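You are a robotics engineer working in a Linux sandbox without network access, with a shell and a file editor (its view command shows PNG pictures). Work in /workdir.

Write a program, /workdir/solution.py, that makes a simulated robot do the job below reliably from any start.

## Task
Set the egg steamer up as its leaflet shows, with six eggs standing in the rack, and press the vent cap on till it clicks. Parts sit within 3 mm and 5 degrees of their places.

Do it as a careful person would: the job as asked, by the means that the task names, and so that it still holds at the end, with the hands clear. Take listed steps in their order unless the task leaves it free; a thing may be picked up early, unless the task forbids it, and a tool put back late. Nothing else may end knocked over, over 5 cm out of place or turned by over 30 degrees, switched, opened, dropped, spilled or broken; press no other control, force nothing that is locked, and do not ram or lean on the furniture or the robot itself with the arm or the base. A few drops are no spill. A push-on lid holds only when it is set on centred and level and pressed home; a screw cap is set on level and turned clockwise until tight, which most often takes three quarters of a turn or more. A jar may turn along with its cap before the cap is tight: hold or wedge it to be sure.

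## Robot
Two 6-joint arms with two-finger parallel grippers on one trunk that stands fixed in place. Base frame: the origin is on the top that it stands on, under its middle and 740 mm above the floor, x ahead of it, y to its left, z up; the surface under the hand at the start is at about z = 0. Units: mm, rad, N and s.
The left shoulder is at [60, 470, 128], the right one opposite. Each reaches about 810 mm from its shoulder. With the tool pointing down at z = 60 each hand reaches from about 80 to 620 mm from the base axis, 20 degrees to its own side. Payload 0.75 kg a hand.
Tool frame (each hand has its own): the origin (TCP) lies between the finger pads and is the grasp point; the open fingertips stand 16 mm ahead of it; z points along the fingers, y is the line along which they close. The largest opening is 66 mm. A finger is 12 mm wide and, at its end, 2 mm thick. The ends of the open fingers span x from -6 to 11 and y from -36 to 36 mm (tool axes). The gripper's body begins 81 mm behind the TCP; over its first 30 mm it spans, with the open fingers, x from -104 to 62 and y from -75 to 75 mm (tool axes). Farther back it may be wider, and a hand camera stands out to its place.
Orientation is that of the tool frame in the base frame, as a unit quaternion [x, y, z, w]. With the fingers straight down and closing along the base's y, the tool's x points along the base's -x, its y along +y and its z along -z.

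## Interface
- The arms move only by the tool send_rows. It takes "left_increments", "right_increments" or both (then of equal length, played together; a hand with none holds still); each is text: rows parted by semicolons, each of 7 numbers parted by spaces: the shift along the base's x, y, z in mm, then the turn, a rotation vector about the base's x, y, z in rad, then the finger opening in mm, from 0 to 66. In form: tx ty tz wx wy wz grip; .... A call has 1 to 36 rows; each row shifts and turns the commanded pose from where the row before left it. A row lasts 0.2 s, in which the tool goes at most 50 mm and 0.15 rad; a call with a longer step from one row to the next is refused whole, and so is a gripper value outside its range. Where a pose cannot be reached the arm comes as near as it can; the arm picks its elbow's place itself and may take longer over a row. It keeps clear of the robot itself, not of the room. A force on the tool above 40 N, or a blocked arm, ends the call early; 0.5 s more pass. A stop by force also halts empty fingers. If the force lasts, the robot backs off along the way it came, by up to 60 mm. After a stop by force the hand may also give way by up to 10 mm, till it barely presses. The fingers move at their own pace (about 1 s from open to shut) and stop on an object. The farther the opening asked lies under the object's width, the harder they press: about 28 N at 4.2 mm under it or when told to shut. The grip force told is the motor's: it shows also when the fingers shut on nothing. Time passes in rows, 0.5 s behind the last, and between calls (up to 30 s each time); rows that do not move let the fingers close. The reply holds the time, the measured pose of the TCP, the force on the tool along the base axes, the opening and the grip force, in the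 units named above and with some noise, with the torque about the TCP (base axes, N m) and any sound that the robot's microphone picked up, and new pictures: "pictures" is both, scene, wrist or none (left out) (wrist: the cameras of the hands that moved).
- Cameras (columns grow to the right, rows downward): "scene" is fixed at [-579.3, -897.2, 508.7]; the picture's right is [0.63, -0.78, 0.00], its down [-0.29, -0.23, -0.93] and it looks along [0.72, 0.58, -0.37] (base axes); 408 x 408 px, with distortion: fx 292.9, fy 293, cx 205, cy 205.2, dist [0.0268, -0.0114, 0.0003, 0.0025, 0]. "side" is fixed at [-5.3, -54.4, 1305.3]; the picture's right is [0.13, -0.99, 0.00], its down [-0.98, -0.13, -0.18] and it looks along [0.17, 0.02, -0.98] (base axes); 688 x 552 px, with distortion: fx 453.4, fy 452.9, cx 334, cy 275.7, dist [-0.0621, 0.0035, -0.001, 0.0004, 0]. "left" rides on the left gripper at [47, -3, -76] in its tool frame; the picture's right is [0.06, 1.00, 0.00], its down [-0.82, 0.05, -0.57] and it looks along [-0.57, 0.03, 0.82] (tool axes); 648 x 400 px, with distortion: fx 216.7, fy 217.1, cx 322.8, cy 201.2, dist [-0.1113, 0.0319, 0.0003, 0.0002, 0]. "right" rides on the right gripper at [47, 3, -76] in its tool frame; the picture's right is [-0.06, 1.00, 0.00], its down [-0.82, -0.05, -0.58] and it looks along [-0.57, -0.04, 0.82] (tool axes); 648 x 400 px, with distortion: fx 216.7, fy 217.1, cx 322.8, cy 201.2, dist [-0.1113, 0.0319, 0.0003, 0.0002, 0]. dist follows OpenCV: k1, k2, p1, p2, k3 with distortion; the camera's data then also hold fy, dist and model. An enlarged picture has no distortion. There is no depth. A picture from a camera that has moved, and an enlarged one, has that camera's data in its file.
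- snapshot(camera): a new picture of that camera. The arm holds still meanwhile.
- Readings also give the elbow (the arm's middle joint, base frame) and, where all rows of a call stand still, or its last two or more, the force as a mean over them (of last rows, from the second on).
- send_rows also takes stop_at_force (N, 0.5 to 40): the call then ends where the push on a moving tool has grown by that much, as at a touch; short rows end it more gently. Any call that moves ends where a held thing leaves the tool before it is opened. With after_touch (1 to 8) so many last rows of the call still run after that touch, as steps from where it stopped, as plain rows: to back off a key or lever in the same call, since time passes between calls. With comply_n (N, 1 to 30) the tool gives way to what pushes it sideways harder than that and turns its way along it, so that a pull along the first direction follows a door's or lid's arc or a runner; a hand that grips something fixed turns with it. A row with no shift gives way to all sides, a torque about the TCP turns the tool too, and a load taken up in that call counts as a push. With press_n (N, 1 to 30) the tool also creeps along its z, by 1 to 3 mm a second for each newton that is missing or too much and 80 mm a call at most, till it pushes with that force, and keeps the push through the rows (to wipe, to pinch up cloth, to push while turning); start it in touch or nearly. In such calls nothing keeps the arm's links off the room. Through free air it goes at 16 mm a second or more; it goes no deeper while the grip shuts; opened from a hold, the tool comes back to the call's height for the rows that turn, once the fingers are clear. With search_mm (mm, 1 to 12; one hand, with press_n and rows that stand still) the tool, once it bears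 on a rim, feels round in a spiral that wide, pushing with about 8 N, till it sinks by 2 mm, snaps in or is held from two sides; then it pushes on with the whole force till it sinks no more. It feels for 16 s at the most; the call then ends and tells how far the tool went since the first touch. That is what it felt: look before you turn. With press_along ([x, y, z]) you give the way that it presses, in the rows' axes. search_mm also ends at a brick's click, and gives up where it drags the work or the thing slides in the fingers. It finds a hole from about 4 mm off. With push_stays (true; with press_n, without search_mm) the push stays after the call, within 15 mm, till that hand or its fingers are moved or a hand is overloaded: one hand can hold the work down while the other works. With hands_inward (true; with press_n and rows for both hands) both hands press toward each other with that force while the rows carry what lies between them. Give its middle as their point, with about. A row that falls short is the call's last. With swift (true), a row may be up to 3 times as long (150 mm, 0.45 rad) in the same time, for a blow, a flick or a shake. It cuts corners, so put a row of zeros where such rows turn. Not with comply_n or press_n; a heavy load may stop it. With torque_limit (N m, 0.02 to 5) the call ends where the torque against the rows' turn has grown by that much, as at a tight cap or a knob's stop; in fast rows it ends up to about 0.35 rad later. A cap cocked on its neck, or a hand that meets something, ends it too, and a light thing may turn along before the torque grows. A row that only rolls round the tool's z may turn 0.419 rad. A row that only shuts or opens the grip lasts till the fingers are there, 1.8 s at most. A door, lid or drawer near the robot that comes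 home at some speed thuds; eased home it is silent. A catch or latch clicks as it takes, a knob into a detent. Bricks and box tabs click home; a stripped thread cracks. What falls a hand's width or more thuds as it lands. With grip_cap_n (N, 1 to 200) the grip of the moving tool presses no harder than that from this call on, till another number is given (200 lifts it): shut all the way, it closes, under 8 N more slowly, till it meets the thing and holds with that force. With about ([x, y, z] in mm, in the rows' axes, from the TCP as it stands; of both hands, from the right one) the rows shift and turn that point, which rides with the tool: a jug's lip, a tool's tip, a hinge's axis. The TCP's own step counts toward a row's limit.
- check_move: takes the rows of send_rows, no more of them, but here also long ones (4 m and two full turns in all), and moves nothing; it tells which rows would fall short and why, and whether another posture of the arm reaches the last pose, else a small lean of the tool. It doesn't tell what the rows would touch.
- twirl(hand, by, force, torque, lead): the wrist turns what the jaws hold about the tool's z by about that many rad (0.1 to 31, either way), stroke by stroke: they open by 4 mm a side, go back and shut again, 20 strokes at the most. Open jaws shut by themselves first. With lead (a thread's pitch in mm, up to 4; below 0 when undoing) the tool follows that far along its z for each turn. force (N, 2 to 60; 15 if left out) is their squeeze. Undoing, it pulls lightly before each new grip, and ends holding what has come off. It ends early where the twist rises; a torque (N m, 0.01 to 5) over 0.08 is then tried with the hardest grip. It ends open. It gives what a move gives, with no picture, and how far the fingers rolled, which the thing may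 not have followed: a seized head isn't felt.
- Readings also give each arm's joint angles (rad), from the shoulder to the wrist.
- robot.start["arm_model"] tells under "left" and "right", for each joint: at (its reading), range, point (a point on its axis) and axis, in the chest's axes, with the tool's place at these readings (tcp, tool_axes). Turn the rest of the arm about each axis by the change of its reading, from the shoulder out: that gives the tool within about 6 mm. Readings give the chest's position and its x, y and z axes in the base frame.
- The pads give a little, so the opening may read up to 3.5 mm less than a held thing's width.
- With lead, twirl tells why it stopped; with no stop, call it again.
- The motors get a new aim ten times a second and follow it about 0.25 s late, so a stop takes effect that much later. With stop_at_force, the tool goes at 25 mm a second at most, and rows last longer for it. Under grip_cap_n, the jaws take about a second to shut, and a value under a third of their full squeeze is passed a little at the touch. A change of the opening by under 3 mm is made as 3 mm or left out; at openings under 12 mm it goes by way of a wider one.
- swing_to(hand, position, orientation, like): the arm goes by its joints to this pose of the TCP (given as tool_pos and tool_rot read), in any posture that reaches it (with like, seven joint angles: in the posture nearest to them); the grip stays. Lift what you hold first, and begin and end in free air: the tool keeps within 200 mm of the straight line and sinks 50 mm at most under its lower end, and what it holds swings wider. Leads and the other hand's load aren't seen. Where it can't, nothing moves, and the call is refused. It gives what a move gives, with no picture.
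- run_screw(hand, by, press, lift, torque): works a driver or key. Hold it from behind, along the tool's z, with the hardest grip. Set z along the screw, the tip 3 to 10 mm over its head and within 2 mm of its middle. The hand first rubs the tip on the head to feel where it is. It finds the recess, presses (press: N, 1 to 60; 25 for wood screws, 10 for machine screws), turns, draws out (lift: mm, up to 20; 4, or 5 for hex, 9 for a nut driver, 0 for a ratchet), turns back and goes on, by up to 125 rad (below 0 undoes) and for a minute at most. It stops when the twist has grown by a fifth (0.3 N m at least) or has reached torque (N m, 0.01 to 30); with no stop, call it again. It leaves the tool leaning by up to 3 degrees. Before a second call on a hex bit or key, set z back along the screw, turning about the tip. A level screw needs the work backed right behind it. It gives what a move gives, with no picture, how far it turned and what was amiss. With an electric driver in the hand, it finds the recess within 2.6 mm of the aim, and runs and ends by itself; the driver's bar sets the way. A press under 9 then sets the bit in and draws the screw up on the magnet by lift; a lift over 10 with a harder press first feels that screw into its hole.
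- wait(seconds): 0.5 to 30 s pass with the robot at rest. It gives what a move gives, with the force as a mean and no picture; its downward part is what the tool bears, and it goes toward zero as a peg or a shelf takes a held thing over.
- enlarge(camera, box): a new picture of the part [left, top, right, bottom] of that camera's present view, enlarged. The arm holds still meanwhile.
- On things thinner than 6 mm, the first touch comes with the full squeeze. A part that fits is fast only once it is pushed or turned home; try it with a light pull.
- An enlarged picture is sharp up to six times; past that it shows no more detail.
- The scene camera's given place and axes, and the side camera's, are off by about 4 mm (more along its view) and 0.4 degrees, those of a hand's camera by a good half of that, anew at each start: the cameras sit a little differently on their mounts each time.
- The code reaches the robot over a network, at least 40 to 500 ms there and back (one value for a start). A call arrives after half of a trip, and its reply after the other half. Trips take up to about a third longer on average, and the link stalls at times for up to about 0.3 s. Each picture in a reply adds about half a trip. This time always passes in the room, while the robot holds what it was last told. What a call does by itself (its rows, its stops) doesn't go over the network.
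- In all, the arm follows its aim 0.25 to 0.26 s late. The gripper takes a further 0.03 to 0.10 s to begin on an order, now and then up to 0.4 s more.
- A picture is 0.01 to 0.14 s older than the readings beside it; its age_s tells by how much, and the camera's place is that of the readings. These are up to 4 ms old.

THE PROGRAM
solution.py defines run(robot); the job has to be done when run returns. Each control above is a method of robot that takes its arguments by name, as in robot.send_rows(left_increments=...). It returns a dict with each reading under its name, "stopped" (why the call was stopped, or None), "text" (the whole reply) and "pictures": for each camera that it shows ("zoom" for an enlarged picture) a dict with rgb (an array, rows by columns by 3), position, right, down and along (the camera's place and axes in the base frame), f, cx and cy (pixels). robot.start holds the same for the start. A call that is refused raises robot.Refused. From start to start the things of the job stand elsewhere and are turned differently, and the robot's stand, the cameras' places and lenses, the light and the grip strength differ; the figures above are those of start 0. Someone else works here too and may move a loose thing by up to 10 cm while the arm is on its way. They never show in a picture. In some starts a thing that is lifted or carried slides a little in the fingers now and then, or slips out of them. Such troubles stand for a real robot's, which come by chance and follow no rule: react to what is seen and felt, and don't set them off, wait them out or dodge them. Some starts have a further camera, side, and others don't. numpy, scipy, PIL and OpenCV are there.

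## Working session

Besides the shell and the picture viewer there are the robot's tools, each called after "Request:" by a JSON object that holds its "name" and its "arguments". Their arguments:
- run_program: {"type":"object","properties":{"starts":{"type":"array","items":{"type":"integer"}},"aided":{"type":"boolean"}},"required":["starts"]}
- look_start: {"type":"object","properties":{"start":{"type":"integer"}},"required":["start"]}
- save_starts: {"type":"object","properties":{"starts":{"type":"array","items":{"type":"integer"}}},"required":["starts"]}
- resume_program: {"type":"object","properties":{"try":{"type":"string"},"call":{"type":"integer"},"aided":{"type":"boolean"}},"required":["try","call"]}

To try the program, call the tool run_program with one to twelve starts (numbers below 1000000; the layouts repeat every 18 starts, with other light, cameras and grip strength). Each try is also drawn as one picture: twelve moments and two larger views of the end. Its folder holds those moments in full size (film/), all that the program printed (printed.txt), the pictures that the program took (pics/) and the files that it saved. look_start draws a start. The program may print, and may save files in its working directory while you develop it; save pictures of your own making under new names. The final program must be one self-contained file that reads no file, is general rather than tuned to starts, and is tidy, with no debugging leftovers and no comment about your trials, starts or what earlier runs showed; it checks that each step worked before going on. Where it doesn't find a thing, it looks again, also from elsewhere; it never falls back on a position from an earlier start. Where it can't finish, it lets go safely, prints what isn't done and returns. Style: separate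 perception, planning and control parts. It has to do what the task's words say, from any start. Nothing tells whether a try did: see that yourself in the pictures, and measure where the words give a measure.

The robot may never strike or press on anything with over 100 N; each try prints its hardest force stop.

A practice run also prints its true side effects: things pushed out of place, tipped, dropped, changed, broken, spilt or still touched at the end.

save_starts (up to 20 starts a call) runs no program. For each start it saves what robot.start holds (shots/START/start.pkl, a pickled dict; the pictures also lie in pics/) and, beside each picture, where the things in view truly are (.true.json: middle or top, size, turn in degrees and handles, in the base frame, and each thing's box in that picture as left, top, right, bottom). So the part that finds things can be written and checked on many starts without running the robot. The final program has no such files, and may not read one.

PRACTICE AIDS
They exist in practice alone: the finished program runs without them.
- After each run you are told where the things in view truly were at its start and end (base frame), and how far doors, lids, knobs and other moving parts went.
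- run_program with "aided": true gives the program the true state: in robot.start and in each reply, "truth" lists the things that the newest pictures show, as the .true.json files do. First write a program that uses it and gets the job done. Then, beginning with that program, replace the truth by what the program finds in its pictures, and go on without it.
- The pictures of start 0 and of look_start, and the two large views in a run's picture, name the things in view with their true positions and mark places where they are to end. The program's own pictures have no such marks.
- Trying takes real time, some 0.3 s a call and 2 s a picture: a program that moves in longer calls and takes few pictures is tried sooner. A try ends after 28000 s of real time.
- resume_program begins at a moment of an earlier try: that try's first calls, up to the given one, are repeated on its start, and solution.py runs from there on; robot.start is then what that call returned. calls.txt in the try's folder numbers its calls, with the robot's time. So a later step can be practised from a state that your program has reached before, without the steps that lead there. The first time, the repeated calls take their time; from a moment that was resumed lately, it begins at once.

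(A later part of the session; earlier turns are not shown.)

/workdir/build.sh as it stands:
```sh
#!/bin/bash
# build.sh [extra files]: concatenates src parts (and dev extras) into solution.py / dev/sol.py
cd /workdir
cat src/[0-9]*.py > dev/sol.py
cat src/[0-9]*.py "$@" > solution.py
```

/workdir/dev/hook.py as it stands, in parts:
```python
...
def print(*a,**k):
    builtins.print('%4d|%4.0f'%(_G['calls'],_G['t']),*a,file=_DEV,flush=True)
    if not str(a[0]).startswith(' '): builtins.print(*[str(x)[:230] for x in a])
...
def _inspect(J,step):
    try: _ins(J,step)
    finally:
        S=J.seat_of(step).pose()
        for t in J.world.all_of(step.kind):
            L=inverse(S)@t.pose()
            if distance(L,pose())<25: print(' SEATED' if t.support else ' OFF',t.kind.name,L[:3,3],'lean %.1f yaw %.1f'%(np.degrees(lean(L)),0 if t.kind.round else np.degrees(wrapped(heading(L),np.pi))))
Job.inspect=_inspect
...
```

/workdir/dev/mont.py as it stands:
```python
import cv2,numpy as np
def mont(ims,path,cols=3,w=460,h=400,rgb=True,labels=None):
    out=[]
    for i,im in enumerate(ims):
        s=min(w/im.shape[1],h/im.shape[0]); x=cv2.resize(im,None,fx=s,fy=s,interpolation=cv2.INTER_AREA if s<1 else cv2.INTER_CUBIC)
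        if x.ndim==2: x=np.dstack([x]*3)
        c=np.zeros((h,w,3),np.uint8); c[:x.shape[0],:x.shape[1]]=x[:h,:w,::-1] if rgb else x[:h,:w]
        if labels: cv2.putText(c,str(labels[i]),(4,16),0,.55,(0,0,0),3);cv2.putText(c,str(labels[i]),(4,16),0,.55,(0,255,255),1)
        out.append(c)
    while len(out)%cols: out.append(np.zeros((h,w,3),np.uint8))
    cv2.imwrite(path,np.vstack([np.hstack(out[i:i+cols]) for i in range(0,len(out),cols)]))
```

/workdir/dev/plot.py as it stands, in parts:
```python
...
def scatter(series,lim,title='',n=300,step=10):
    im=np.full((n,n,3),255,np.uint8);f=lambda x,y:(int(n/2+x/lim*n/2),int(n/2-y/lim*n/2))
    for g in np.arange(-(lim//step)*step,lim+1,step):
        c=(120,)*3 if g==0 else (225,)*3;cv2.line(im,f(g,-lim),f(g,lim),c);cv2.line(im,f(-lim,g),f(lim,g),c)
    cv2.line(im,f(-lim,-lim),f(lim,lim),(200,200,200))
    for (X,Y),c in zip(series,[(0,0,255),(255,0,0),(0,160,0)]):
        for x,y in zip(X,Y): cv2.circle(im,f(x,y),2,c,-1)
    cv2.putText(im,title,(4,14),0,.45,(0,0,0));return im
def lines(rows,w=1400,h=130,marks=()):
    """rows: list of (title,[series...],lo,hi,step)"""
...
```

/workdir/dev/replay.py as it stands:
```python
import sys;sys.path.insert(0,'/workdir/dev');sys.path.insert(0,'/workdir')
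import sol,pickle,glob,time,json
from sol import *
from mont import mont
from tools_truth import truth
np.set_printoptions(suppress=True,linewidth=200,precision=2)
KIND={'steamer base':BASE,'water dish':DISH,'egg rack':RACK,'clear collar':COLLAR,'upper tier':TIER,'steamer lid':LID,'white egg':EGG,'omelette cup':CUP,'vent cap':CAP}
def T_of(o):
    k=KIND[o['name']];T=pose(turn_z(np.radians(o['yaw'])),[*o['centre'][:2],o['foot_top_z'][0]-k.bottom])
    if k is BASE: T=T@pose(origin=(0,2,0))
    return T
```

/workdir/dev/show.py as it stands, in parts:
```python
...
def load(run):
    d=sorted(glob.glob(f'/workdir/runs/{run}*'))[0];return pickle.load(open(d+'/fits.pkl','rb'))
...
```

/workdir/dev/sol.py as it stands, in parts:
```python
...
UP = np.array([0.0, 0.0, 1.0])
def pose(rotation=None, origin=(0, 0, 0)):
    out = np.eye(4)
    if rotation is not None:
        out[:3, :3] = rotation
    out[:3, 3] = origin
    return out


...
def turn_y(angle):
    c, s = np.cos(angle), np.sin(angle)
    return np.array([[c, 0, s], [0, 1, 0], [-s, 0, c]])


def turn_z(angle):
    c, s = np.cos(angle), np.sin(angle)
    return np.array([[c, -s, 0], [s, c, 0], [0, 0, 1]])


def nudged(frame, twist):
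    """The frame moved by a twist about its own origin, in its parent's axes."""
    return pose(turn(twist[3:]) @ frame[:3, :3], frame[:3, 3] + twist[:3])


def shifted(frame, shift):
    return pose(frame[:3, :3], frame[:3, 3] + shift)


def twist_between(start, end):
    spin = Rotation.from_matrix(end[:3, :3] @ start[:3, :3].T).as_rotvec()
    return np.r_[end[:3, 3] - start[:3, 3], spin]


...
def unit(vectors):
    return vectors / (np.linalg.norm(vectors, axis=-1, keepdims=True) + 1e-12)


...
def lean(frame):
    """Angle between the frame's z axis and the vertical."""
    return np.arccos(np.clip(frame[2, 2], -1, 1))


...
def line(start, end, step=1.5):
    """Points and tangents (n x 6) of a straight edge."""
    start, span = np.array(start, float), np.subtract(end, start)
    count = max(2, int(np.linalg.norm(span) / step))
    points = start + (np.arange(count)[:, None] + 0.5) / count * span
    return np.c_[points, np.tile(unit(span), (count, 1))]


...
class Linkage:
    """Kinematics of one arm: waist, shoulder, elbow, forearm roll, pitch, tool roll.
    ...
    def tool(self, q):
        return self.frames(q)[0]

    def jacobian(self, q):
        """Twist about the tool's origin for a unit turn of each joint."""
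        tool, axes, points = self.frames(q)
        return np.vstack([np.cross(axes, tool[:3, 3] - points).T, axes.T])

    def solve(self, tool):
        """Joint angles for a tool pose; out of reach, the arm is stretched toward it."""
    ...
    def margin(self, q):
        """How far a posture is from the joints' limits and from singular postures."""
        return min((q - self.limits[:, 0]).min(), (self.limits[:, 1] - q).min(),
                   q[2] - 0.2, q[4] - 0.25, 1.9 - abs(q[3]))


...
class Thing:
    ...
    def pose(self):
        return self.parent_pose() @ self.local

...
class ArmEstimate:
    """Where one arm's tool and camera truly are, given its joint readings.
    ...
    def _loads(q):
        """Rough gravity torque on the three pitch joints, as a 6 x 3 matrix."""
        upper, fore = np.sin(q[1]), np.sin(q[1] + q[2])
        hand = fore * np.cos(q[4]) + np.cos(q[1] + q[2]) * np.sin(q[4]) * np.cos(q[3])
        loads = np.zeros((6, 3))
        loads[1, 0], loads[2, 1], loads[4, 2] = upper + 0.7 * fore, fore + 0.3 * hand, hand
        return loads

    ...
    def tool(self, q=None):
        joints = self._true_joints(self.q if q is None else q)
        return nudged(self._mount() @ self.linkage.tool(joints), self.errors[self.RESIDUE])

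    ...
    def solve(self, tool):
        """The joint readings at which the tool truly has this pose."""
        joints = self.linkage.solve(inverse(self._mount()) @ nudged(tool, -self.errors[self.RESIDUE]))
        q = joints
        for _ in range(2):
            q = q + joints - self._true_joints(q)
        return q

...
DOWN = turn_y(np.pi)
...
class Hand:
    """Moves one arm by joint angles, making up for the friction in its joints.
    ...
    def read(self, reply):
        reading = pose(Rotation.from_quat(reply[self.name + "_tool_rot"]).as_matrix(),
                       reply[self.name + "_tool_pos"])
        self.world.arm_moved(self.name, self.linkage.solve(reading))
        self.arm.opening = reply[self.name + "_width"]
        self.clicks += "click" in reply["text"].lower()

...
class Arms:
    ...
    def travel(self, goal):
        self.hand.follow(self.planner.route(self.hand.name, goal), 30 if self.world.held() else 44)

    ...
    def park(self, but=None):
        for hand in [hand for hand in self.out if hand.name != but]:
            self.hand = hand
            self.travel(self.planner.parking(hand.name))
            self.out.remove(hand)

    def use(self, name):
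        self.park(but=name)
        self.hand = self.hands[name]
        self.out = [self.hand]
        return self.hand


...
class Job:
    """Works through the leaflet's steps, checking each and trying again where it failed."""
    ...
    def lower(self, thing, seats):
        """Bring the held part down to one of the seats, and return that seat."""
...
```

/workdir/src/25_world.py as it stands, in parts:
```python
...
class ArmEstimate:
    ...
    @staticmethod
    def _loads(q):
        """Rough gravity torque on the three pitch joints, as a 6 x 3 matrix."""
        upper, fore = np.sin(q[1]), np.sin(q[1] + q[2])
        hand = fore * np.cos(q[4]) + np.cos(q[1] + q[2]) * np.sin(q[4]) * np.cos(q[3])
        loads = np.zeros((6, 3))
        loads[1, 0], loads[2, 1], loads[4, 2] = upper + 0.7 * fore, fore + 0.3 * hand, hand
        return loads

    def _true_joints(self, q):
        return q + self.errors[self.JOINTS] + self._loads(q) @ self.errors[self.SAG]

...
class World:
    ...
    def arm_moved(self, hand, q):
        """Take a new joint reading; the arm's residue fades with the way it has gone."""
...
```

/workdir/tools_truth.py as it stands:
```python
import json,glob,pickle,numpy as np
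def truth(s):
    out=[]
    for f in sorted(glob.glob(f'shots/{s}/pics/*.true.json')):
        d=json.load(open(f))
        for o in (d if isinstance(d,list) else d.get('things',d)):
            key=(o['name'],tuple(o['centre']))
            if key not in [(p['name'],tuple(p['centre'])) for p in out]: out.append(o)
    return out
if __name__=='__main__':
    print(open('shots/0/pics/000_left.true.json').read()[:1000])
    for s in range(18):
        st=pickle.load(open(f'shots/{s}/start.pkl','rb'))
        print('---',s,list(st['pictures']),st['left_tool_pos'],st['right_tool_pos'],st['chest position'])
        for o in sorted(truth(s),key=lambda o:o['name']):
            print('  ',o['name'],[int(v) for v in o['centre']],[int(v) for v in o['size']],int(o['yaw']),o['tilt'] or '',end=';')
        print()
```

```bash
cd /workdir && cat > tmp/e3.py <<'EOF'
import sys;sys.path.insert(0,'dev')
from replay import *
from plot import lines
D=pickle.load(open(glob.glob('runs/%s*/exp.pkl'%sys.argv[1])[0],'rb'))
S=np.array([-1,1,1,-1,1,1])
Q=np.array([d['q']-D[0]['c'] for d in D])*1e3;C=np.array([d['c']-D[0]['c'] for d in D])*1e3
JA=np.array([d['ja']*S for d in D])*1e3;JA+=(Q-JA).mean(0)
Q=Q-np.median(Q-C,0)*(np.arange(6)>2);JA+=(Q-JA).mean(0)
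marks=[(i,d['tag']) for i,d in enumerate(D) if i==0 or d['tag']!=D[i-1]['tag']]
rows=[('q%d'%k,[Q[:,k],C[:,k],JA[:,k]],-20,32 if k==1 else 22,5) for k in range(6)]
cv2.imwrite('tmp/a.png',lines(rows,marks=marks,h=160))
print((Q-JA).std(0))
EOF
python tmp/e3.py 019
```

```text
[10.91  0.86  1.26  7.29  1.26  1.15]
```

View /workdir/tmp/a.png

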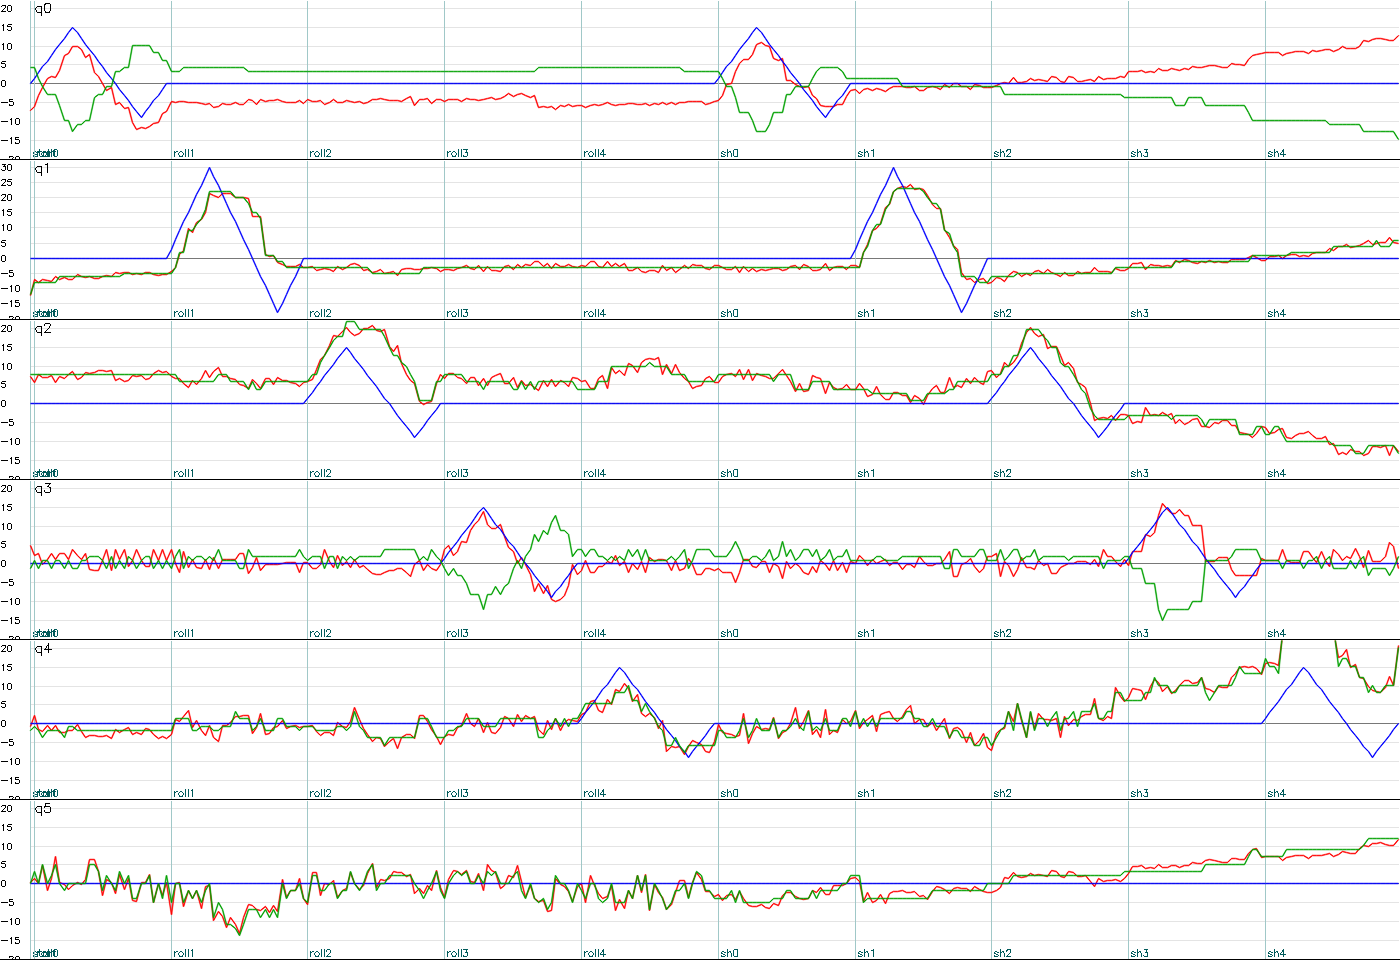

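```bash
cd /workdir && cat > tmp/e4.py <<'EOF'
import sys;sys.path.insert(0,'dev')
from replay import *
D=pickle.load(open('runs/019_start1/exp.pkl','rb'))
st=pickle.load(open('shots/1/start.pkl','rb'));l=Linkage(st,'right')
K=np.array([1,1,1,1e3,1e3,1e3])
acc=np.zeros(6);last=D[0]['c'];E0=None
for i,d in enumerate(D[1:],1):
    j=int(d['tag'][-1]);a=np.sign((d['c']-last)[j])
    w=np.array([0,0,0,0,0,.03]) if d['tag'][0]=='r' else np.array([0,-.008,0,0,0,0])*(a if j==1 else 1)
    ps=[l.tool(q) for q in(last,d['c']+w,d['c'])]
    for p,q in zip(ps,ps[1:]):
        t=twist_between(p,q);acc+=np.r_[t[:3].round(1),t[3:].round(3)]-t
    last=d['c']
    if i%32==0: print(d['tag'],'meas',twist_between(l.tool(d['c']),l.tool(d['q']))*K,'pred',acc*K, 'F',d['F'])
EOF
python tmp/e4.py; head -c 1500 runs/019_start1/calls.txt; tail -3 runs/019_start1/calls.txt | cut -c1-600
```

```text
roll0 meas [-0.38 -1.7  -0.2   6.52 11.47 -4.56] pred [ 0.  0.  0.  0.  0. 16.] F [-2.5, -4.2, -1.7]
roll1 meas [-0.98 -1.2  -0.4   3.92 12.57  1.74] pred [ 0.  0.  0. -6. -2. 16.] F [0.0, 0.8, -0.7]
roll2 meas [-1.08 -0.6  -0.3   7.31  9.66 -0.09] pred [  0.   0.   0. -13.  -2.  16.] F [2.5, 4.5, 2.6]
roll3 meas [-0.48 -2.1  -0.7   0.21 11.   -1.92] pred [  0.   0.   0. -18. -10.  16.] F [0.2, -1.0, -0.5]
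roll4 meas [-0.38 -0.6  -0.7   5.47  8.89  1.76] pred [  0.   0.   0. -25. -10.  16.] F [3.1, 3.6, 1.0]
sh0 meas [-2.18 -0.2  -0.1   3.91 12.57 -0.1 ] pred [ -1.6   1.6   0.  -25.  -10.   16. ] F [-4.5, -4.8, -1.7]
sh1 meas [-2.78  0.2   1.2  11.78  9.4   4.37] pred [ -1.8   1.5   0.  -25.  -10.   16. ] F [0.9, 2.2, 1.6]
sh2 meas [-3.48  0.9   2.6   6.54 11.51  3.58] pred [ -3.    2.2   1.4 -41.  -10.   16. ] F [3.3, 3.7, 3.5]
sh3 meas [-6.18  1.9   2.2   0.52 15.51  4.35] pred [ -4.6   3.8   1.4 -41.  -26.   16. ] F [-3.5, -5.3, -1.9]
sh4 meas [-7.38  2.9   1.7  -6.57 16.86  4.36] pred [ -6.2   5.4   1.4 -57.  -26.   16. ] F [-3.3, -5.4, -2.5]
1 5.7 s send_rows
2 11.1 s send_rows
3 17.1 s send_rows
4 18.5 s send_rows
5 20.0 s send_rows
6 21.6 s send_rows
7 23.1 s send_rows
8 24.6 s send_rows
9 26.2 s send_rows
10 27.8 s send_rows
11 29.3 s send_rows
12 30.9 s send_rows
13 32.4 s send_rows
14 34.0 s send_rows
15 35.5 s send_rows
16 37.1 s send_rows
17 38.6 s send_rows
18 40.2 s send_rows
19 41.7 s send_rows
20 43.3 s send_rows
21 44.9 s send_rows
22 46.5 s send_rows
23 48.0 s send_rows
24 49.6 s send_rows
25 51.1 s send_rows
26 52.7 s send_rows
27 54.2 s send_rows
28 55.8 s send_rows
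29 57.3 s send_rows
30 58.9 s send_rows
31 60.5 s send_rows
32 62.1 s send_rows
33 63.6 s send_rows
34 65.2 s send_rows
35 66.8 s send_rows
36 68.3 s send_rows
37 69.8 s send_rows
38 71.4 s send_rows
39 73.0 s send_rows
40 74.5 s send_rows
41 76.1 s send_rows
42 77.6 s send_rows
43 79.2 s send_rows
44 80.7 s send_rows
45 82.3 s send_rows
46 83.9 s send_rows
47 85.4 s send_rows
48 87.0 s send_rows
49 88.5 s send_rows
50 90.1 s send_rows
51 91.6 s send_rows
52 93.2 s send_rows
53 94.7 s send_rows
54 96.3 s send_rows
55 97.8 s send_rows
56 99.3 s send_rows
57 100.9 s send_rows
58 102.5 s send_rows
59 104.0 s send_rows
60 105.6 s send_rows
61 107.1 s send_rows
62 108.7 s send_rows
63 110.2 s send_rows
64 111.8 s send_rows
65 113.3 s send_rows
66 114.9 s send_rows
67 116.5 s send_rows
68 118.0 s send_rows
69 119.6 s send_rows
70 121.1 s send_rows
71 122.7 s send_rows
72 124.2 s send_rows
73 125.8 s send_rows
74 127.3 s send_rows
75 128.9 s s322 513.5 s send_rows
323 515.1 s send_rows
324 516.6 s send_rows
```

```bash
cd /workdir && sed -i 's/t\[3:\].round(3)/t[3:].round(4)/' tmp/e4.py && python tmp/e4.py | cut -c1-130
```

```text
roll0 meas [-0.38 -1.7  -0.2   6.52 11.47 -4.56] pred [ 0.   0.   0.   0.1  0.  -0. ] F [-2.5, -4.2, -1.7]
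roll1 meas [-0.98 -1.2  -0.4   3.92 12.57  1.74] pred [0. 0. 0. 0. 0. 0.] F [0.0, 0.8, -0.7]
roll2 meas [-1.08 -0.6  -0.3   7.31  9.66 -0.09] pred [0. 0. 0. 0. 0. 0.] F [2.5, 4.5, 2.6]
roll3 meas [-0.48 -2.1  -0.7   0.21 11.   -1.92] pred [0.  0.  0.  0.1 0.  0. ] F [0.2, -1.0, -0.5]
roll4 meas [-0.38 -0.6  -0.7   5.47  8.89  1.76] pred [0.  0.  0.  0.1 0.  0. ] F [3.1, 3.6, 1.0]
sh0 meas [-2.18 -0.2  -0.1   3.91 12.57 -0.1 ] pred [-1.6  1.6  0.   0.2  0.   0. ] F [-4.5, -4.8, -1.7]
sh1 meas [-2.78  0.2   1.2  11.78  9.4   4.37] pred [-1.8  1.5  0.   0.2  0.   0. ] F [0.9, 2.2, 1.6]
sh2 meas [-3.48  0.9   2.6   6.54 11.51  3.58] pred [-3.   2.2  1.4  1.8  0.   0. ] F [3.3, 3.7, 3.5]
sh3 meas [-6.18  1.9   2.2   0.52 15.51  4.35] pred [-4.6  3.8  1.4  1.8  0.   0. ] F [-3.5, -5.3, -1.9]
sh4 meas [-7.38  2.9   1.7  -6.57 16.86  4.36] pred [-6.2  5.4  1.4  3.4  0.   0. ] F [-3.3, -5.4, -2.5]
```

```bash
cd /workdir && cat > dev/exp_ik2.py <<'EOF'

import pickle
def run(robot):
    J=Job(robot);D=[];rng=np.random.default_rng(1)
    for name,h in J.arms.hands.items():
        h.pose=h.linkage.tool(h.command);h.start=h.pose.copy()
    def send(h,commands,**o):
        rows=[]
        for q in commands:
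            t=twist_between(h.pose,h.linkage.tool(q));t=np.r_[t[:3].round(1),t[3:].round(3)];h.pose=nudged(h.pose,t)
            rows.append('%.1f %.1f %.1f %.3f %.3f %.3f 66'%tuple(t))
        for f in range(0,len(rows),36):
            r=robot.send_rows(**{h.name+'_increments':';'.join(rows[f:f+36])});h.read(r);assert not r['stopped']
        h.command=np.array(commands[-1]);h.r=r
    Hand.send=send
    J.arms.park()
    for name in('right','left'):
        h=J.arms.use(name);l=h.linkage;s=np.sign(l.shoulder[1])
        for n in range(14):
            rad=rng.uniform(220,560);az=-s*rng.uniform(-.2,1.0);P=l.shoulder*(1,1,0)+turn_z(az)@(rad,0,rng.uniform(190,230))
            T=pose(turn_z(az+rng.uniform(-1,1))@turn_y(-max(0,rad-420)/300)@DOWN,P)
            if l.margin(l.solve(T))<.1 or np.hypot(*P[:2])<200: continue
            J.arms.travel(T);c=h.command.copy();sg=rng.choice([-1,1],6)
            for k,sgn in enumerate((sg,-sg,sg*(1,1,-1,1,-1,1),-sg*(1,1,-1,1,-1,1))):
                c0=h.command.copy();c1=c0+sgn*np.array([.02,.045,.035,.025,.025,.025])
                h.send(list(np.linspace(c0,c1,4)[1:])+[c1]*3)
                D.append(dict(h=name,sg=sgn,pose=h.pose.copy(),start=h.start,q=h.arm.q.copy(),t=h.r['t'],F=h.r[name+'_contact_force']))
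    pickle.dump(D,open('exp.pkl','wb'))
EOF
./build.sh dev/exp_ik2.py
```

```text
(no output)
```

Request:
{"name": "run_program", "arguments": {"starts": [1,3,5]}}

```text
start 1: the program ran to its end; ended at 325 s after 143 calls; force stops 0; side effects: none; picture: runs/020_start1/film.png
truly, at the start (base frame, mm): steamer base middle [237.0, 14.0, 26.0], turned -92.0 degrees; water dish middle [286.0, 246.0, 10.0], turned -92.0 degrees; egg rack middle [425.0, 235.0, 17.0], turned -92.0 degrees; clear collar middle [223.0, -231.0, 30.0], turned -88.0 degrees; upper tier middle [406.0, -229.0, 18.0], turned -78.0 degrees; omelette cup middle [181.0, -395.0, 13.0], turned -82.0 degrees; omelette cup middle [466.0, -451.0, 13.0], turned 142.0 degrees; steamer lid middle [438.0, 12.0, 32.0], turned -78.0 degrees; white egg middle [284.0, 448.0, 36.0], turned 4.0 degrees; white egg middle [38.0, 164.0, 28.0], turned 124.0 degrees; white egg middle [553.0, 410.0, 28.0], turned 1.0 degrees; white egg middle [116.0, 298.0, 28.0], turned -125.0 degrees; white egg middle [348.0, 394.0, 36.0], turned 4.0 degrees; white egg middle [407.0, 399.0, 36.0], turned 4.0 degrees; vent cap middle [360.0, -440.0, 8.0], turned -170.0 degrees; steamer leaflet middle [637.0, 4.0, 133.0], turned -90.0 degrees
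truly, at the end (base frame, mm): steamer base middle [237.0, 14.0, 26.0], turned -92.0 degrees; water dish middle [286.0, 246.0, 10.0], turned -92.0 degrees; egg rack middle [425.0, 235.0, 17.0], turned -92.0 degrees; clear collar middle [223.0, -231.0, 30.0], turned -88.0 degrees; upper tier middle [406.0, -229.0, 18.0], turned -78.0 degrees; omelette cup middle [181.0, -395.0, 13.0], turned -82.0 degrees; omelette cup middle [466.0, -451.0, 13.0], turned 142.0 degrees; steamer lid middle [438.0, 12.0, 32.0], turned -78.0 degrees; white egg middle [284.0, 448.0, 36.0], turned 4.0 degrees; white egg middle [38.0, 164.0, 28.0], turned 124.0 degrees; white egg middle [553.0, 410.0, 28.0], turned 1.0 degrees; white egg middle [116.0, 298.0, 28.0], turned -125.0 degrees; white egg middle [348.0, 394.0, 36.0], turned 4.0 degrees; white egg middle [407.0, 399.0, 36.0], turned 4.0 degrees; vent cap middle [360.0, -440.0, 8.0], turned -170.0 degrees; wooden egg stand middle [345.0, 423.0, 11.0], turned 4.0 degrees

start 3: the program ran to its end; ended at 331 s after 143 calls; force stops 0; side effects: none; picture: runs/020_start3/film.png
truly, at the start (base frame, mm): steamer base middle [283.0, 0.0, 26.0], turned -90.0 degrees; water dish middle [260.0, 190.0, 10.0], turned 178.0 degrees; egg rack middle [446.0, 257.0, 17.0], turned -91.0 degrees; clear collar middle [248.0, -240.0, 30.0], turned 74.0 degrees; upper tier middle [434.0, -246.0, 18.0], turned -89.0 degrees; omelette cup middle [107.0, -337.0, 13.0], turned 95.0 degrees; omelette cup middle [313.0, -444.0, 13.0], turned 70.0 degrees; steamer lid middle [455.0, 0.0, 32.0], turned -90.0 degrees; white egg middle [295.0, 464.0, 36.0], turned 2.0 degrees; white egg middle [354.0, 466.0, 36.0], turned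 2.0 degrees; white egg middle [529.0, 426.0, 28.0], turned -26.0 degrees; white egg middle [279.0, 294.0, 28.0], turned 87.0 degrees; white egg middle [105.0, 274.0, 28.0], turned -37.0 degrees; white egg middle [201.0, 298.0, 28.0], turned -159.0 degrees; vent cap middle [300.0, -523.0, 8.0], turned -33.0 degrees; steamer leaflet middle [639.0, 0.0, 133.0], turned -90.0 degrees
truly, at the end (base frame, mm): steamer base middle [283.0, 0.0, 26.0], turned -90.0 degrees; water dish middle [260.0, 190.0, 10.0], turned 178.0 degrees; egg rack middle [446.0, 257.0, 17.0], turned -91.0 degrees; clear collar middle [248.0, -240.0, 30.0], turned 74.0 degrees; upper tier middle [434.0, -246.0, 18.0], turned -89.0 degrees; omelette cup middle [107.0, -337.0, 13.0], turned 95.0 degrees; omelette cup middle [313.0, -444.0, 13.0], turned 70.0 degrees; steamer lid middle [455.0, 0.0, 32.0], turned -90.0 degrees; white egg middle [295.0, 464.0, 36.0], turned 2.0 degrees; white egg middle [354.0, 466.0, 36.0], turned 2.0 degrees; white egg middle [529.0, 426.0, 28.0], turned -26.0 degrees; white egg middle [279.0, 294.0, 28.0], turned 87.0 degrees; white egg middle [105.0, 274.0, 28.0], turned -37.0 degrees; white egg middle [201.0, 298.0, 28.0], turned -159.0 degrees; vent cap middle [300.0, -523.0, 8.0], turned -33.0 degrees; wooden egg stand middle [355.0, 437.0, 11.0], turned 2.0 degrees

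start 5: the program ran to its end; ended at 357 s after 143 calls; force stops 0; side effects: none; picture: runs/020_start5/film.png
truly, at the start (base frame, mm): steamer base middle [278.0, 2.0, 26.0], turned -87.0 degrees; water dish middle [202.0, 277.0, 10.0], turned -169.0 degrees; egg rack middle [382.0, 247.0, 17.0], turned -93.0 degrees; clear collar middle [243.0, -260.0, 30.0], turned -113.0 degrees; upper tier middle [537.0, -311.0, 18.0], turned 177.0 degrees; omelette cup middle [289.0, -534.0, 13.0], turned -108.0 degrees; omelette cup middle [393.0, -453.0, 13.0], turned 1.0 degrees; steamer lid middle [454.0, 25.0, 32.0], turned -86.0 degrees; white egg middle [281.0, 454.0, 36.0], turned 0.0 degrees; white egg middle [340.0, 454.0, 36.0], turned 0.0 degrees; white egg middle [399.0, 454.0, 36.0], turned 0.0 degrees; white egg middle [205.0, 399.0, 28.0], turned -70.0 degrees; white egg middle [258.0, 161.0, 28.0], turned 165.0 degrees; white egg middle [500.0, 432.0, 28.0], turned 3.0 degrees; vent cap middle [57.0, -341.0, 8.0], turned 84.0 degrees; steamer leaflet middle [639.0, 0.0, 133.0], turned -90.0 degrees
truly, at the end (base frame, mm): steamer base middle [278.0, 2.0, 26.0], turned -87.0 degrees; water dish middle [202.0, 277.0, 10.0], turned -169.0 degrees; egg rack middle [382.0, 247.0, 17.0], turned -93.0 degrees; clear collar middle [243.0, -260.0, 30.0], turned -113.0 degrees; upper tier middle [537.0, -311.0, 18.0], turned 177.0 degrees; omelette cup middle [289.0, -534.0, 13.0], turned -108.0 degrees; omelette cup middle [393.0, -453.0, 13.0], turned 1.0 degrees; steamer lid middle [454.0, 25.0, 32.0], turned -86.0 degrees; white egg middle [281.0, 454.0, 36.0], turned 0.0 degrees; white egg middle [340.0, 454.0, 36.0],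 turned 0.0 degrees; white egg middle [399.0, 454.0, 36.0], turned 0.0 degrees; white egg middle [205.0, 399.0, 28.0], turned -70.0 degrees; white egg middle [258.0, 161.0, 28.0], turned 165.0 degrees; white egg middle [500.0, 432.0, 28.0], turned 3.0 degrees; vent cap middle [57.0, -341.0, 8.0], turned 84.0 degrees; wooden egg stand middle [340.0, 425.0, 11.0], turned 0.0 degrees
```

```bash
cd /workdir && cat > tmp/e5.py <<'EOF'
import sys;sys.path.insert(0,'dev')
from replay import *
from plot import scatter
np.set_printoptions(precision=1)
allr=[]
for s in(1,3,5):
  D=pickle.load(open('runs/020_start%d/exp.pkl'%s,'rb'));st=pickle.load(open('shots/%d/start.pkl'%s,'rb'))
  for hand in('right','left'):
    l=Linkage(st,hand);d=[x for x in D if x['h']==hand];S0=d[0]['start']
    # guess: true start command = tool down, z raised
    q0=l.solve(S0);L=ArmEstimate._loads(q0)
    C0=l.tool(q0-L@np.array([.0135,.008,0]))
    print(s,hand,'start',S0[:3,3],'lean %.1f'%((np.pi-lean(S0))*1e3),'-> lean %.1f'%((np.pi-lean(C0))*1e3),C0[:3,3],'L',L[1,0].round(2),L[2,1].round(2))
    for x in d:
        T=pose(x['pose'][:3,:3]@S0[:3,:3].T@C0[:3,:3],x['pose'][:3,3]-S0[:3,3]+C0[:3,3])
        x['e']=(x['q']-l.solve(T))*1e3;x['L']=ArmEstimate._loads(x['q'])
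    E=np.array([x['e'] for x in d]);SG=np.array([x['sg'] for x in d])
    print('    mid ',[(E[SG[:,j]>0,j].mean()+E[SG[:,j]<0,j].mean()).round(0)/2 for j in range(6)].__repr__().replace('np.float64',''),'band',np.array([(E[SG[:,j]<0,j].mean()-E[SG[:,j]>0,j].mean())/2 for j in range(6)]),'sd',np.array([np.sqrt((E[SG[:,j]<0,j].var()+E[SG[:,j]>0,j].var())/2) for j in range(6)]))
    allr+=d
ims=[]
for j,(a,b) in{1:(1,0),2:(2,1),4:(4,2),0:(1,0),3:(1,0),5:(1,0)}.items():
    ser=[([x['L'][a,b]*20 for x in allr if x['sg'][j]==s],[x['e'][j] for x in allr if x['sg'][j]==s]) for s in(1,-1)]
    ims.append(scatter(ser,40,'j%d vs load*20 (red +)'%j,n=420))
    for s in(1,-1):
        X=np.array([[1,x['L'][a,b]] for x in allr if x['sg'][j]==s]);y=np.array([x['e'][j] for x in allr if x['sg'][j]==s]);p=np.linalg.lstsq(X,y,rcond=None)[0];print(j,s,p,'sd %.1f'%(y-X@p).std())
cv2.imwrite('tmp/a.png',np.vstack([np.hstack(ims[:3]),np.hstack(ims[3:])]))
EOF
python tmp/e5.py
```

```text
1 right start [ 319.6 -150.   247.9] lean 14.4 -> lean 8.1 [ 319.3 -150.4  256.2] L 1.08 0.99
    mid  [(2.0), (16.5), (10.0), (-2.5), (-1.0), (3.0)] band [ 2.1 11.5  6.4  2.1  3.   2.4] sd [1.4 4.9 3.5 2.7 4.1 2.6]
1 left start [335.  108.5 223.6] lean 17.1 -> lean 7.3 [334.8 108.8 233.4] L 1.22 0.99
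    mid  [(-2.0), (14.5), (10.5), (3.5), (-2.0), (-3.5)] band [ 2.7 10.5  7.8  2.6  2.6  2.9] sd [2.5 5.4 3.1 3.4 3.7 3.1]
3 right start [340.1 -95.1 223.2] lean 15.4 -> lean 9.7 [339.8 -95.5 233.5] L 1.26 0.98
    mid  [(1.5), (16.5), (10.5), (-2.5), (-1.5), (3.5)] band [ 2.  10.4  6.5  2.6  2.9  2.9] sd [2.5 5.1 5.5 3.1 5.1 3.4]
3 left start [319.  151.3 251.1] lean 15.4 -> lean 7.0 [318.6 151.8 259.4] L 1.07 0.99
    mid  [(-1.0), (15.5), (9.0), (2.0), (-0.5), (-1.5)] band [2.7 9.6 5.8 1.8 4.1 2.1] sd [2.2 6.2 5.1 3.  4.  3.1]
5 right start [ 365.3 -201.   225. ] lean 12.2 -> lean 10.1 [ 365.3 -201.   233.2] L 1.06 1.0
    mid  [(0.5), (16.5), (10.0), (-2.0), (-0.5), (1.5)] band [ 3.2 11.   5.9  2.6  3.   3.5] sd [2.3 4.9 3.7 3.  3.2 3.3]
5 left start [332.6 115.  223.9] lean 16.2 -> lean 8.0 [332.4 115.2 233.5] L 1.19 0.99
    mid  [(-2.0), (15.0), (11.0), (3.0), (-2.5), (-3.5)] band [2.8 9.6 7.  1.5 2.4 3.4] sd [3.  5.5 4.5 3.  4.1 3.8]
1 1 [-1.1  6.8] sd 2.9
1 -1 [ 3.3 25. ] sd 2.9
2 1 [ 7.3 -3.5] sd 4.4
2 -1 [ 38.9 -21.6] sd 4.3
4 1 [-5.2 12.9] sd 3.8
4 -1 [ 0.6 13.1] sd 3.7
0 1 [-6.4  3.8] sd 2.8
0 -1 [0.8 1.7] sd 2.8
3 1 [ 2.3 -4.7] sd 4.2
3 -1 [ 6.2 -4.1] sd 3.5
5 1 [-6.3  3.7] sd 4.4
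5 -1 [-1.2  4.4] sd 4.2
```

View /workdir/tmp/a.png

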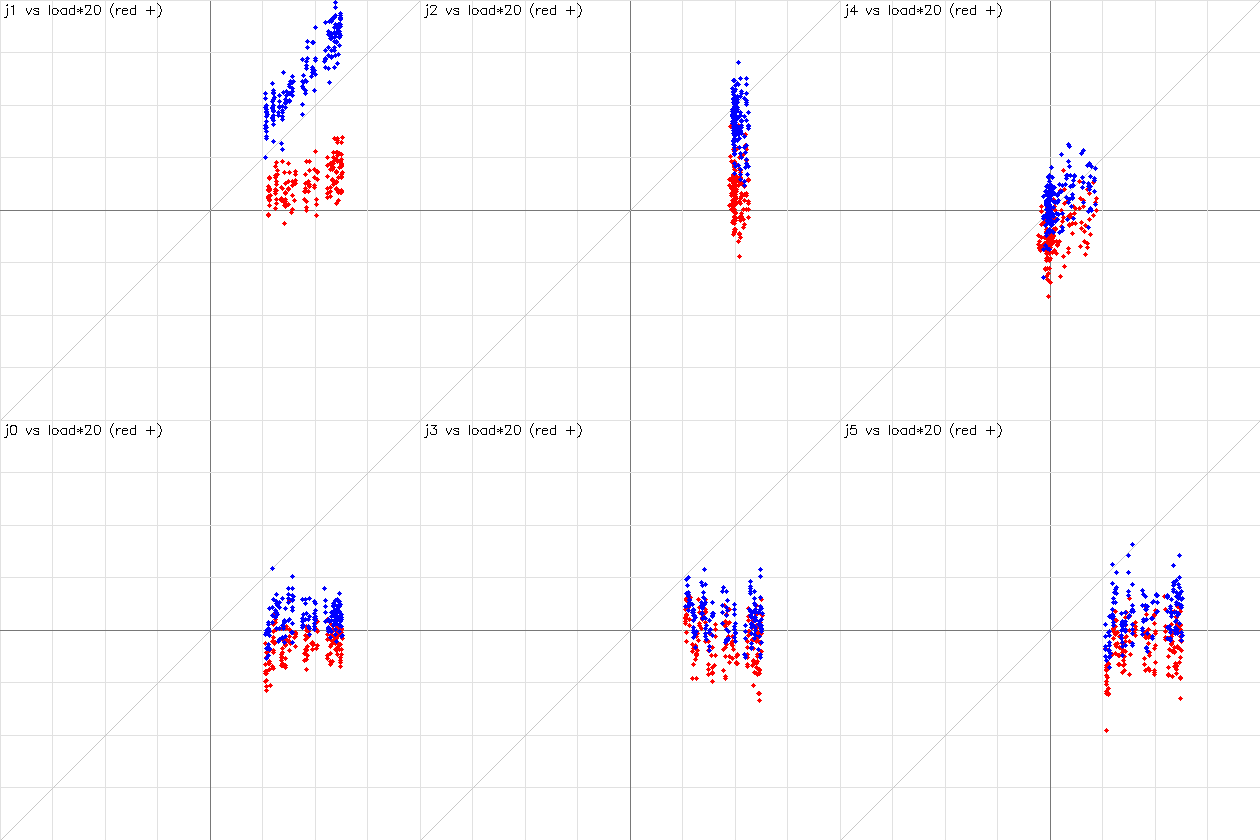

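```bash
cd /workdir && cat > tmp/e6.py <<'EOF'
import sys;sys.path.insert(0,'dev')
from replay import *
np.set_printoptions(precision=1)
sets=[]
for s in(1,3,5):
  D=pickle.load(open('runs/020_start%d/exp.pkl'%s,'rb'));st=pickle.load(open('shots/%d/start.pkl'%s,'rb'))
  for hand in('right','left'): sets.append((Linkage(st,hand),[x for x in D if x['h']==hand],s,hand))
def feats(x):
    L=ArmEstimate._loads(x['q']);s=x['sg'];F=np.zeros((6,12))
    for j in range(6): F[j,j]=-s[j]
    F[1,6]=L[1,0];F[1,7]=-s[1]*L[1,0];F[2,8]=L[2,1];F[4,9]=L[4,2];F[4,10]=-s[4]*abs(L[4,2]);
    q=x['q'];F[3,11]=np.cos(q[1]+q[2]-np.pi/2)*np.sin(q[4])*np.sin(q[3])
    return F
def err(l,x,o):
    S0=x['start'];C0=nudged(S0,o*[1,1,1,1e-3,1e-3,1e-3])
    T=pose(x['pose'][:3,:3]@S0[:3,:3].T@C0[:3,:3],x['pose'][:3,3]+o[:3]);return (x['q']-l.solve(T))*1e3
A=[];b=[]
for i,(l,d,s,h) in enumerate(sets):
    for x in d:
        e=err(l,x,np.zeros(6));Jo=np.array([err(l,x,v)-e for v in np.eye(6)]).T
        R=np.zeros((6,12+36));R[:,:12]=feats(x);R[:,12+6*i:18+6*i]=-Jo;A.append(R);b.append(e)
A=np.vstack(A);b=np.hstack(b);p=np.linalg.lstsq(A,b,rcond=None)[0]
print('bands',p[:6],'sh sag,band/load',p[6:8],'el sag',p[8],'wr',p[9:])
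r=(b-A@p).reshape(-1,6);print('sd',r.std(0))
for i,(l,d,s,h) in enumerate(sets):
    o=p[12+6*i:18+6*i];S0=d[0]['start'];C0=nudged(S0,o*[1,1,1,1e-3,1e-3,1e-3])
    print(s,h,'off',o,'lean %.1f'%((np.pi-lean(C0))*1e3),'q0-c0',(l.solve(S0)-l.solve(C0))*1e3,ArmEstimate._loads(l.solve(S0))[1,0].round(2))
# cartesian residual
k=0;C=[]
for l,d,s,h in sets:
    for x in d:
        Jm=l.jacobian(x['q']);t=Jm@r[k]*1e-3;k+=1;R=turn_z(-x['q'][0]);C.append(np.r_[R@t[:3],R@t[3:]*1e3])
C=np.array(C);print('cart sd (rad,tan,z | rot)',C.std(0).round(2).tolist())
R4=r.reshape(-1,4,6);print('within posture sd',np.sqrt(R4.var(1,ddof=1).mean(0)),np.sqrt(C.reshape(-1,4,6).var(1,ddof=1).mean(0)))
print(np.corrcoef(r.T))
EOF
python tmp/e6.py
```

```text
bands [2.6 2.3 6.5 2.2 3.  2.9] sh sag,band/load [15.   9.2] el sag 8.305812396326772 wr [  5.2  -0.7  -6.   -0.3  -0.2   7.2  14.6 -12.2  -1.4  -0.1   0.2   8.2 -15.8 -11.5   1.2  -0.2  -0.1   8.6  17.7 -11.5  -2.   -0.2   0.4   7.1 -15.6 -10.9   0.8   0.1   0.1   7.4  12.7 -15.4  -0.7
  -0.    0.1   8.  -15.8 -12.2   1.6]
sd [2.1 2.8 4.3 2.4 3.5 3. ]
1 right off [ -0.3  -0.2   7.2  14.6 -12.2  -1.4] lean 4.7 q0-c0 [-0.3 11.8  7.8  0.3 -0.5 -1.7] 1.08
1 left off [ -0.1   0.2   8.2 -15.8 -11.5   1.2] lean 2.5 q0-c0 [-0.2 12.7  8.3  0.4 -1.5  1.1] 1.22
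3 right off [ -0.2  -0.1   8.6  17.7 -11.5  -2. ] lean 5.7 q0-c0 [ 0.3 13.6  7.7 -1.3 -0.2 -1.9] 1.26
3 left off [ -0.2   0.4   7.1 -15.6 -10.9   0.8] lean 3.9 q0-c0 [-0.9 11.7  7.7  1.4 -0.5  0.1] 1.07
5 right off [  0.1   0.1   7.4  12.7 -15.4  -0.7] lean 7.8 q0-c0 [-0.4 12.5  7.7  0.6 -0.2 -1. ] 1.06
5 left off [ -0.    0.1   8.  -15.8 -12.2   1.6] lean 4.1 q0-c0 [-0.  12.6  7.8 -0.1 -0.4  1.6] 1.19
cart sd (rad,tan,z | rot) [0.64, 0.67, 0.76, 2.26, 2.45, 2.43]
within posture sd [2.  2.6 4.1 2.4 3.4 2.9] [0.6 0.6 0.7 2.3 2.3 2.4]
[[ 1.  -0.1  0.1 -0.5 -0.1  0.6]
 [-0.1  1.  -0.8  0.1  0.6  0. ]
 [ 0.1 -0.8  1.  -0.  -0.8 -0. ]
 [-0.5  0.1 -0.   1.   0.  -0.5]
 [-0.1  0.6 -0.8  0.   1.   0. ]
 [ 0.6  0.  -0.  -0.5  0.   1. ]]
```

```bash
cd /workdir && cat >> tmp/e6.py <<'EOF'
k=0;P=[]
for l,d,s,h in sets:
    for x in d:
        Jm=l.jacobian(x['q']);t=Jm@r[k]*1e-3;k+=1;m=Jm@(x['sg']*np.array([.02,.045,.035,.025,.025,.025]));u=unit(m[:3]);v=unit(m[3:])
        P.append([t[:3]@u,np.linalg.norm(np.cross(t[:3],u))/2**.5,t[3:]@v*1e3,np.linalg.norm(np.cross(t[3:],v))/2**.5*1e3])
P=np.array(P);print('along/perp rms',np.sqrt((P**2).mean(0)).round(2).tolist())
for i in range(6): print(np.histogram(C[:,i]/(1 if i<3 else 4),np.arange(-2.25,2.3,.3))[0])
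EOF
python tmp/e6.py | tail -7
```

```text
along/perp rms [0.77, 0.65, 2.5, 2.32]
[ 1  5  2 12 14 36 63 57 70 38 23  8  6  1  0]
[ 0  3  5 11 33 38 47 81 43 30 26 16  1  1  0]
[ 1  5  6 11 28 43 52 51 50 35 24 14  9  5  1]
[ 0  0  0 17 21 37 57 72 54 50 21  5  2  0  0]
[ 0  1  6 13 21 38 57 70 54 45 20  7  4  0  0]
[ 0  2  4  6 34 41 47 53 73 46 21  7  1  1  0]
```

```bash
cd /workdir && cat > src/50_control.py <<'EOF'
# =============================================================================
# Control
# =============================================================================

class Mishap(Exception):
    """A step went wrong in a way that another try may mend."""


class Hand:
    """Moves one arm by joint angles, making up for the sag and friction of its joints.

    A joint stays put until its command has crossed a dead band, so each aim lies
    half that band beyond the goal; `bias` is what else parts command and reading.
    """

    STILL_ROWS = 3      # rows in which the joints catch up before a reading

    def __init__(self, robot, world, name):
        self.robot, self.world, self.name = robot, world, name
        self.arm = world.arms[name]
        self.linkage = self.arm.linkage
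        self.opening, self.clicks = 66.0, 0
        self.bias, self.sense = np.zeros(6), np.zeros(6)
        self.aim = self.arm.q - self.arm.loads(self.arm.q) @ (0.011, 0.008, 0)
        self.commanded = self.linkage.tool(self.aim)

    def read(self, reply):
        reading = pose(Rotation.from_quat(reply[self.name + "_tool_rot"]).as_matrix(),
                       reply[self.name + "_tool_pos"])
        self.world.arm_moved(self.name, self.linkage.solve(reading))
        self.arm.opening = reply[self.name + "_width"]
        self.clicks += "click" in reply["text"].lower()
        return reading

    def dead_band(self, q):
        """Half the dead band of each joint; the shoulder's grows with its load."""
        return 1e-3 * np.array([2.4, 2.3 + 9.2 * abs(self.arm.loads(q)[1, 0]), 6.3, 2.0, 2.6, 2.6])

    def aim_for(self, q, sense):
        """The command that brings the joints to `q` if they turn in the given senses."""
        return q - self.arm.loads(q) @ (0.015, 0.0083, 0.005) + self.bias + sense * self.dead_band(q)

    def _row(self, aim):
        """The row that leads to a joint command, in the whole steps that the robot takes."""
        step = twist_between(self.commanded, self.linkage.tool(aim))
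        step = np.r_[step[:3].round(1), step[3:].round(3)]
        self.aim, self.commanded = aim, nudged(self.commanded, step)
        return "%.1f %.1f %.1f %.3f %.3f %.3f %.1f" % (*step, self.opening)

    def send(self, aims, **options):
        """Play one row for each joint command; a call that is stopped is a mishap."""
        for first in range(0, len(aims), 36):
            before = self.aim, self.commanded
            options[self.name + "_increments"] = ";".join(map(self._row, aims[first:first + 36]))
            try:
                reply = self.robot.send_rows(**options)
            except self.robot.Refused as refusal:
                self.aim, self.commanded = before
                raise Mishap("a move of the %s hand was refused: %s" % (self.name, refusal))
            reading = self.read(reply)
            if reply["stopped"]:
                self.aim, self.commanded = self.arm.q, reading
                raise Mishap("the %s hand was stopped: %s" % (self.name, reply["stopped"]))

    def _paced(self, aims, pace):
        """Rows along a path of joint commands, easing in and out; pace in mm a row."""
        corners = [self.aim] + list(aims)
        path = np.vstack([np.linspace(a, b, 12, endpoint=False)
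                          for a, b in zip(corners, corners[1:])] + corners[-1:])
        poses = [self.linkage.tool(q) for q in path]
        steps = np.array([twist_between(a, b) for a, b in zip(poses, poses[1:])])
        sizes = np.maximum(np.linalg.norm(steps[:, :3], axis=1) / pace,
                           np.linalg.norm(steps[:, 3:], axis=1) / min(0.13, pace / 200))
        along = np.r_[0, np.cumsum(sizes + 1e-9)]
        if along[-1] < 0.4:
            return [path[-1]]
        speeds = np.r_[0.4, np.ones(int(np.ceil(max(0, along[-1] - 1.1)))), 0.55, 0.15]
        marks = np.cumsum(speeds) / speeds.sum() * along[-1]
        return list(np.transpose([np.interp(marks, along, joint) for joint in path.T]))

    def _drive(self, path, pace):
        """Go through joint readings."""
        last, aims = self.arm.q, []
        for q in path:
            moving = np.abs(q - last) > 0.002
            self.sense = np.where(moving, np.sign(q - last), 0)
            aims.append(self.aim_for(q, self.sense))
            last = q
        self.send(self._paced(aims, pace) + aims[-1:] * self.STILL_ROWS)

    def follow(self, tools, pace):
        """Go through true tool poses."""
        self._drive([self.arm.solve(tool) for tool in tools], pace)

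    def straight(self, goal, pace=15.0):
        """Go to a true tool pose along a straight line."""
        start = self.arm.tool()
        way = twist_between(start, goal)
        shares = np.linspace(0, 1, 2 + int(np.linalg.norm(way[:3]) / 20))[1:]
        self.follow([nudged(start, share * way) for share in shares], pace)

    def settle(self): pass

    def set_fingers(self, opening, force=200):
        self.opening = opening
        self.send([self.aim], grip_cap_n=force)


EOF
sed -i 's/def _loads(q)/def loads(q)/; s/self\._loads(/self.loads(/g' src/25_world.py
cat > dev/exp_ik2.py <<'EOF'

import pickle
def run(robot):
    J=Job(robot);D=[];rng=np.random.default_rng(1)
    J.arms.park()
    h=J.arms.use('right');l=h.linkage;s=-1;n=0
    W=np.array([1,1,.4,45,45,40.])
    while n<48:
        if n%8==0:
            rad=rng.uniform(330,520);az=-s*rng.uniform(.3,1.0);P=l.shoulder*(1,1,0)+turn_z(az)@(rad,0,rng.uniform(150,200))
            T0=pose(turn_z(az+rng.uniform(-1,1))@turn_y(-max(0,rad-440)/300)@DOWN,P)
            if l.margin(l.solve(shifted(T0,50*UP)))<.1 or np.hypot(*P[:2])<200: continue
            J.arms.travel(shifted(T0,40*UP))
        mode=n%4;n+=1
        T=shifted(T0,rng.normal(size=3)*4);h.straight(shifted(T,30*UP));h.straight(T)
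        E=[twist_between(h.arm.tool(),T)]
        for k in range(7):
            e=E[-1];S=W[:,None]*l.jacobian(h.arm.q)
            reg=np.array([40,120,120,40,40,20.])
            free=np.ones(6,bool)
            for _ in range(6):
                d=np.zeros(6);U=S[:,free];d[free]=np.linalg.solve(U.T@U+np.diag(reg[free]**2),U.T@(W*e))
                m=np.where(free,np.abs(d)/np.array([.0005,.0015,.002,.0005,.0005,.002]),np.inf)
                if m.min()>1 or free.sum()==1: break
                free[m.argmin()]=False
            sense=np.where(d!=0,np.sign(d),h.sense)
            band=h.dead_band(h.arm.q)*((.8,.9,.8,.7,.7,.7) if mode==0 else (.5,.9,.7,.2,.3,.2))
            aim=h.aim+d+(sense-h.sense)*band;h.sense=sense
            w=[np.zeros(6),np.array([0,0,0,0,0,.03]),np.array([0,-.008*(h.sense[1] or 1),0,0,0,0]),np.zeros(6)][mode]
            h.send([aim+w]+[aim]*4);E.append(twist_between(h.arm.tool(),T))
        D.append((mode,np.array(E)))
    pickle.dump(D,open('exp.pkl','wb'))
EOF
./build.sh dev/exp_ik2.py
cat > tmp/e7.py <<'EOF'
import pickle,glob,sys,numpy as np
np.set_printoptions(suppress=True,precision=2,linewidth=200)
D=sum([pickle.load(open(f,'rb')) for f in glob.glob('runs/%s*/exp.pkl'%sys.argv[1])],[])
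for m in sorted({d[0] for d in D}):
    E=np.array([d[1] for d in D if d[0]==m]);lat=np.hypot(E[...,0],E[...,1])
    print('mode',m,len(E),'\n lat rms',np.sqrt((lat**2).mean(0)),'\n best so far max',np.minimum.accumulate(lat,1).max(0),'\n z rms',np.sqrt((E[...,2]**2).mean(0)),'\n tilt',np.sqrt((E[...,3:5]**2).sum(2).mean(0))*1e3,'\n yaw',np.sqrt((E[...,5]**2).mean(0))*1e3)
EOF
```

```text
(no output)
```

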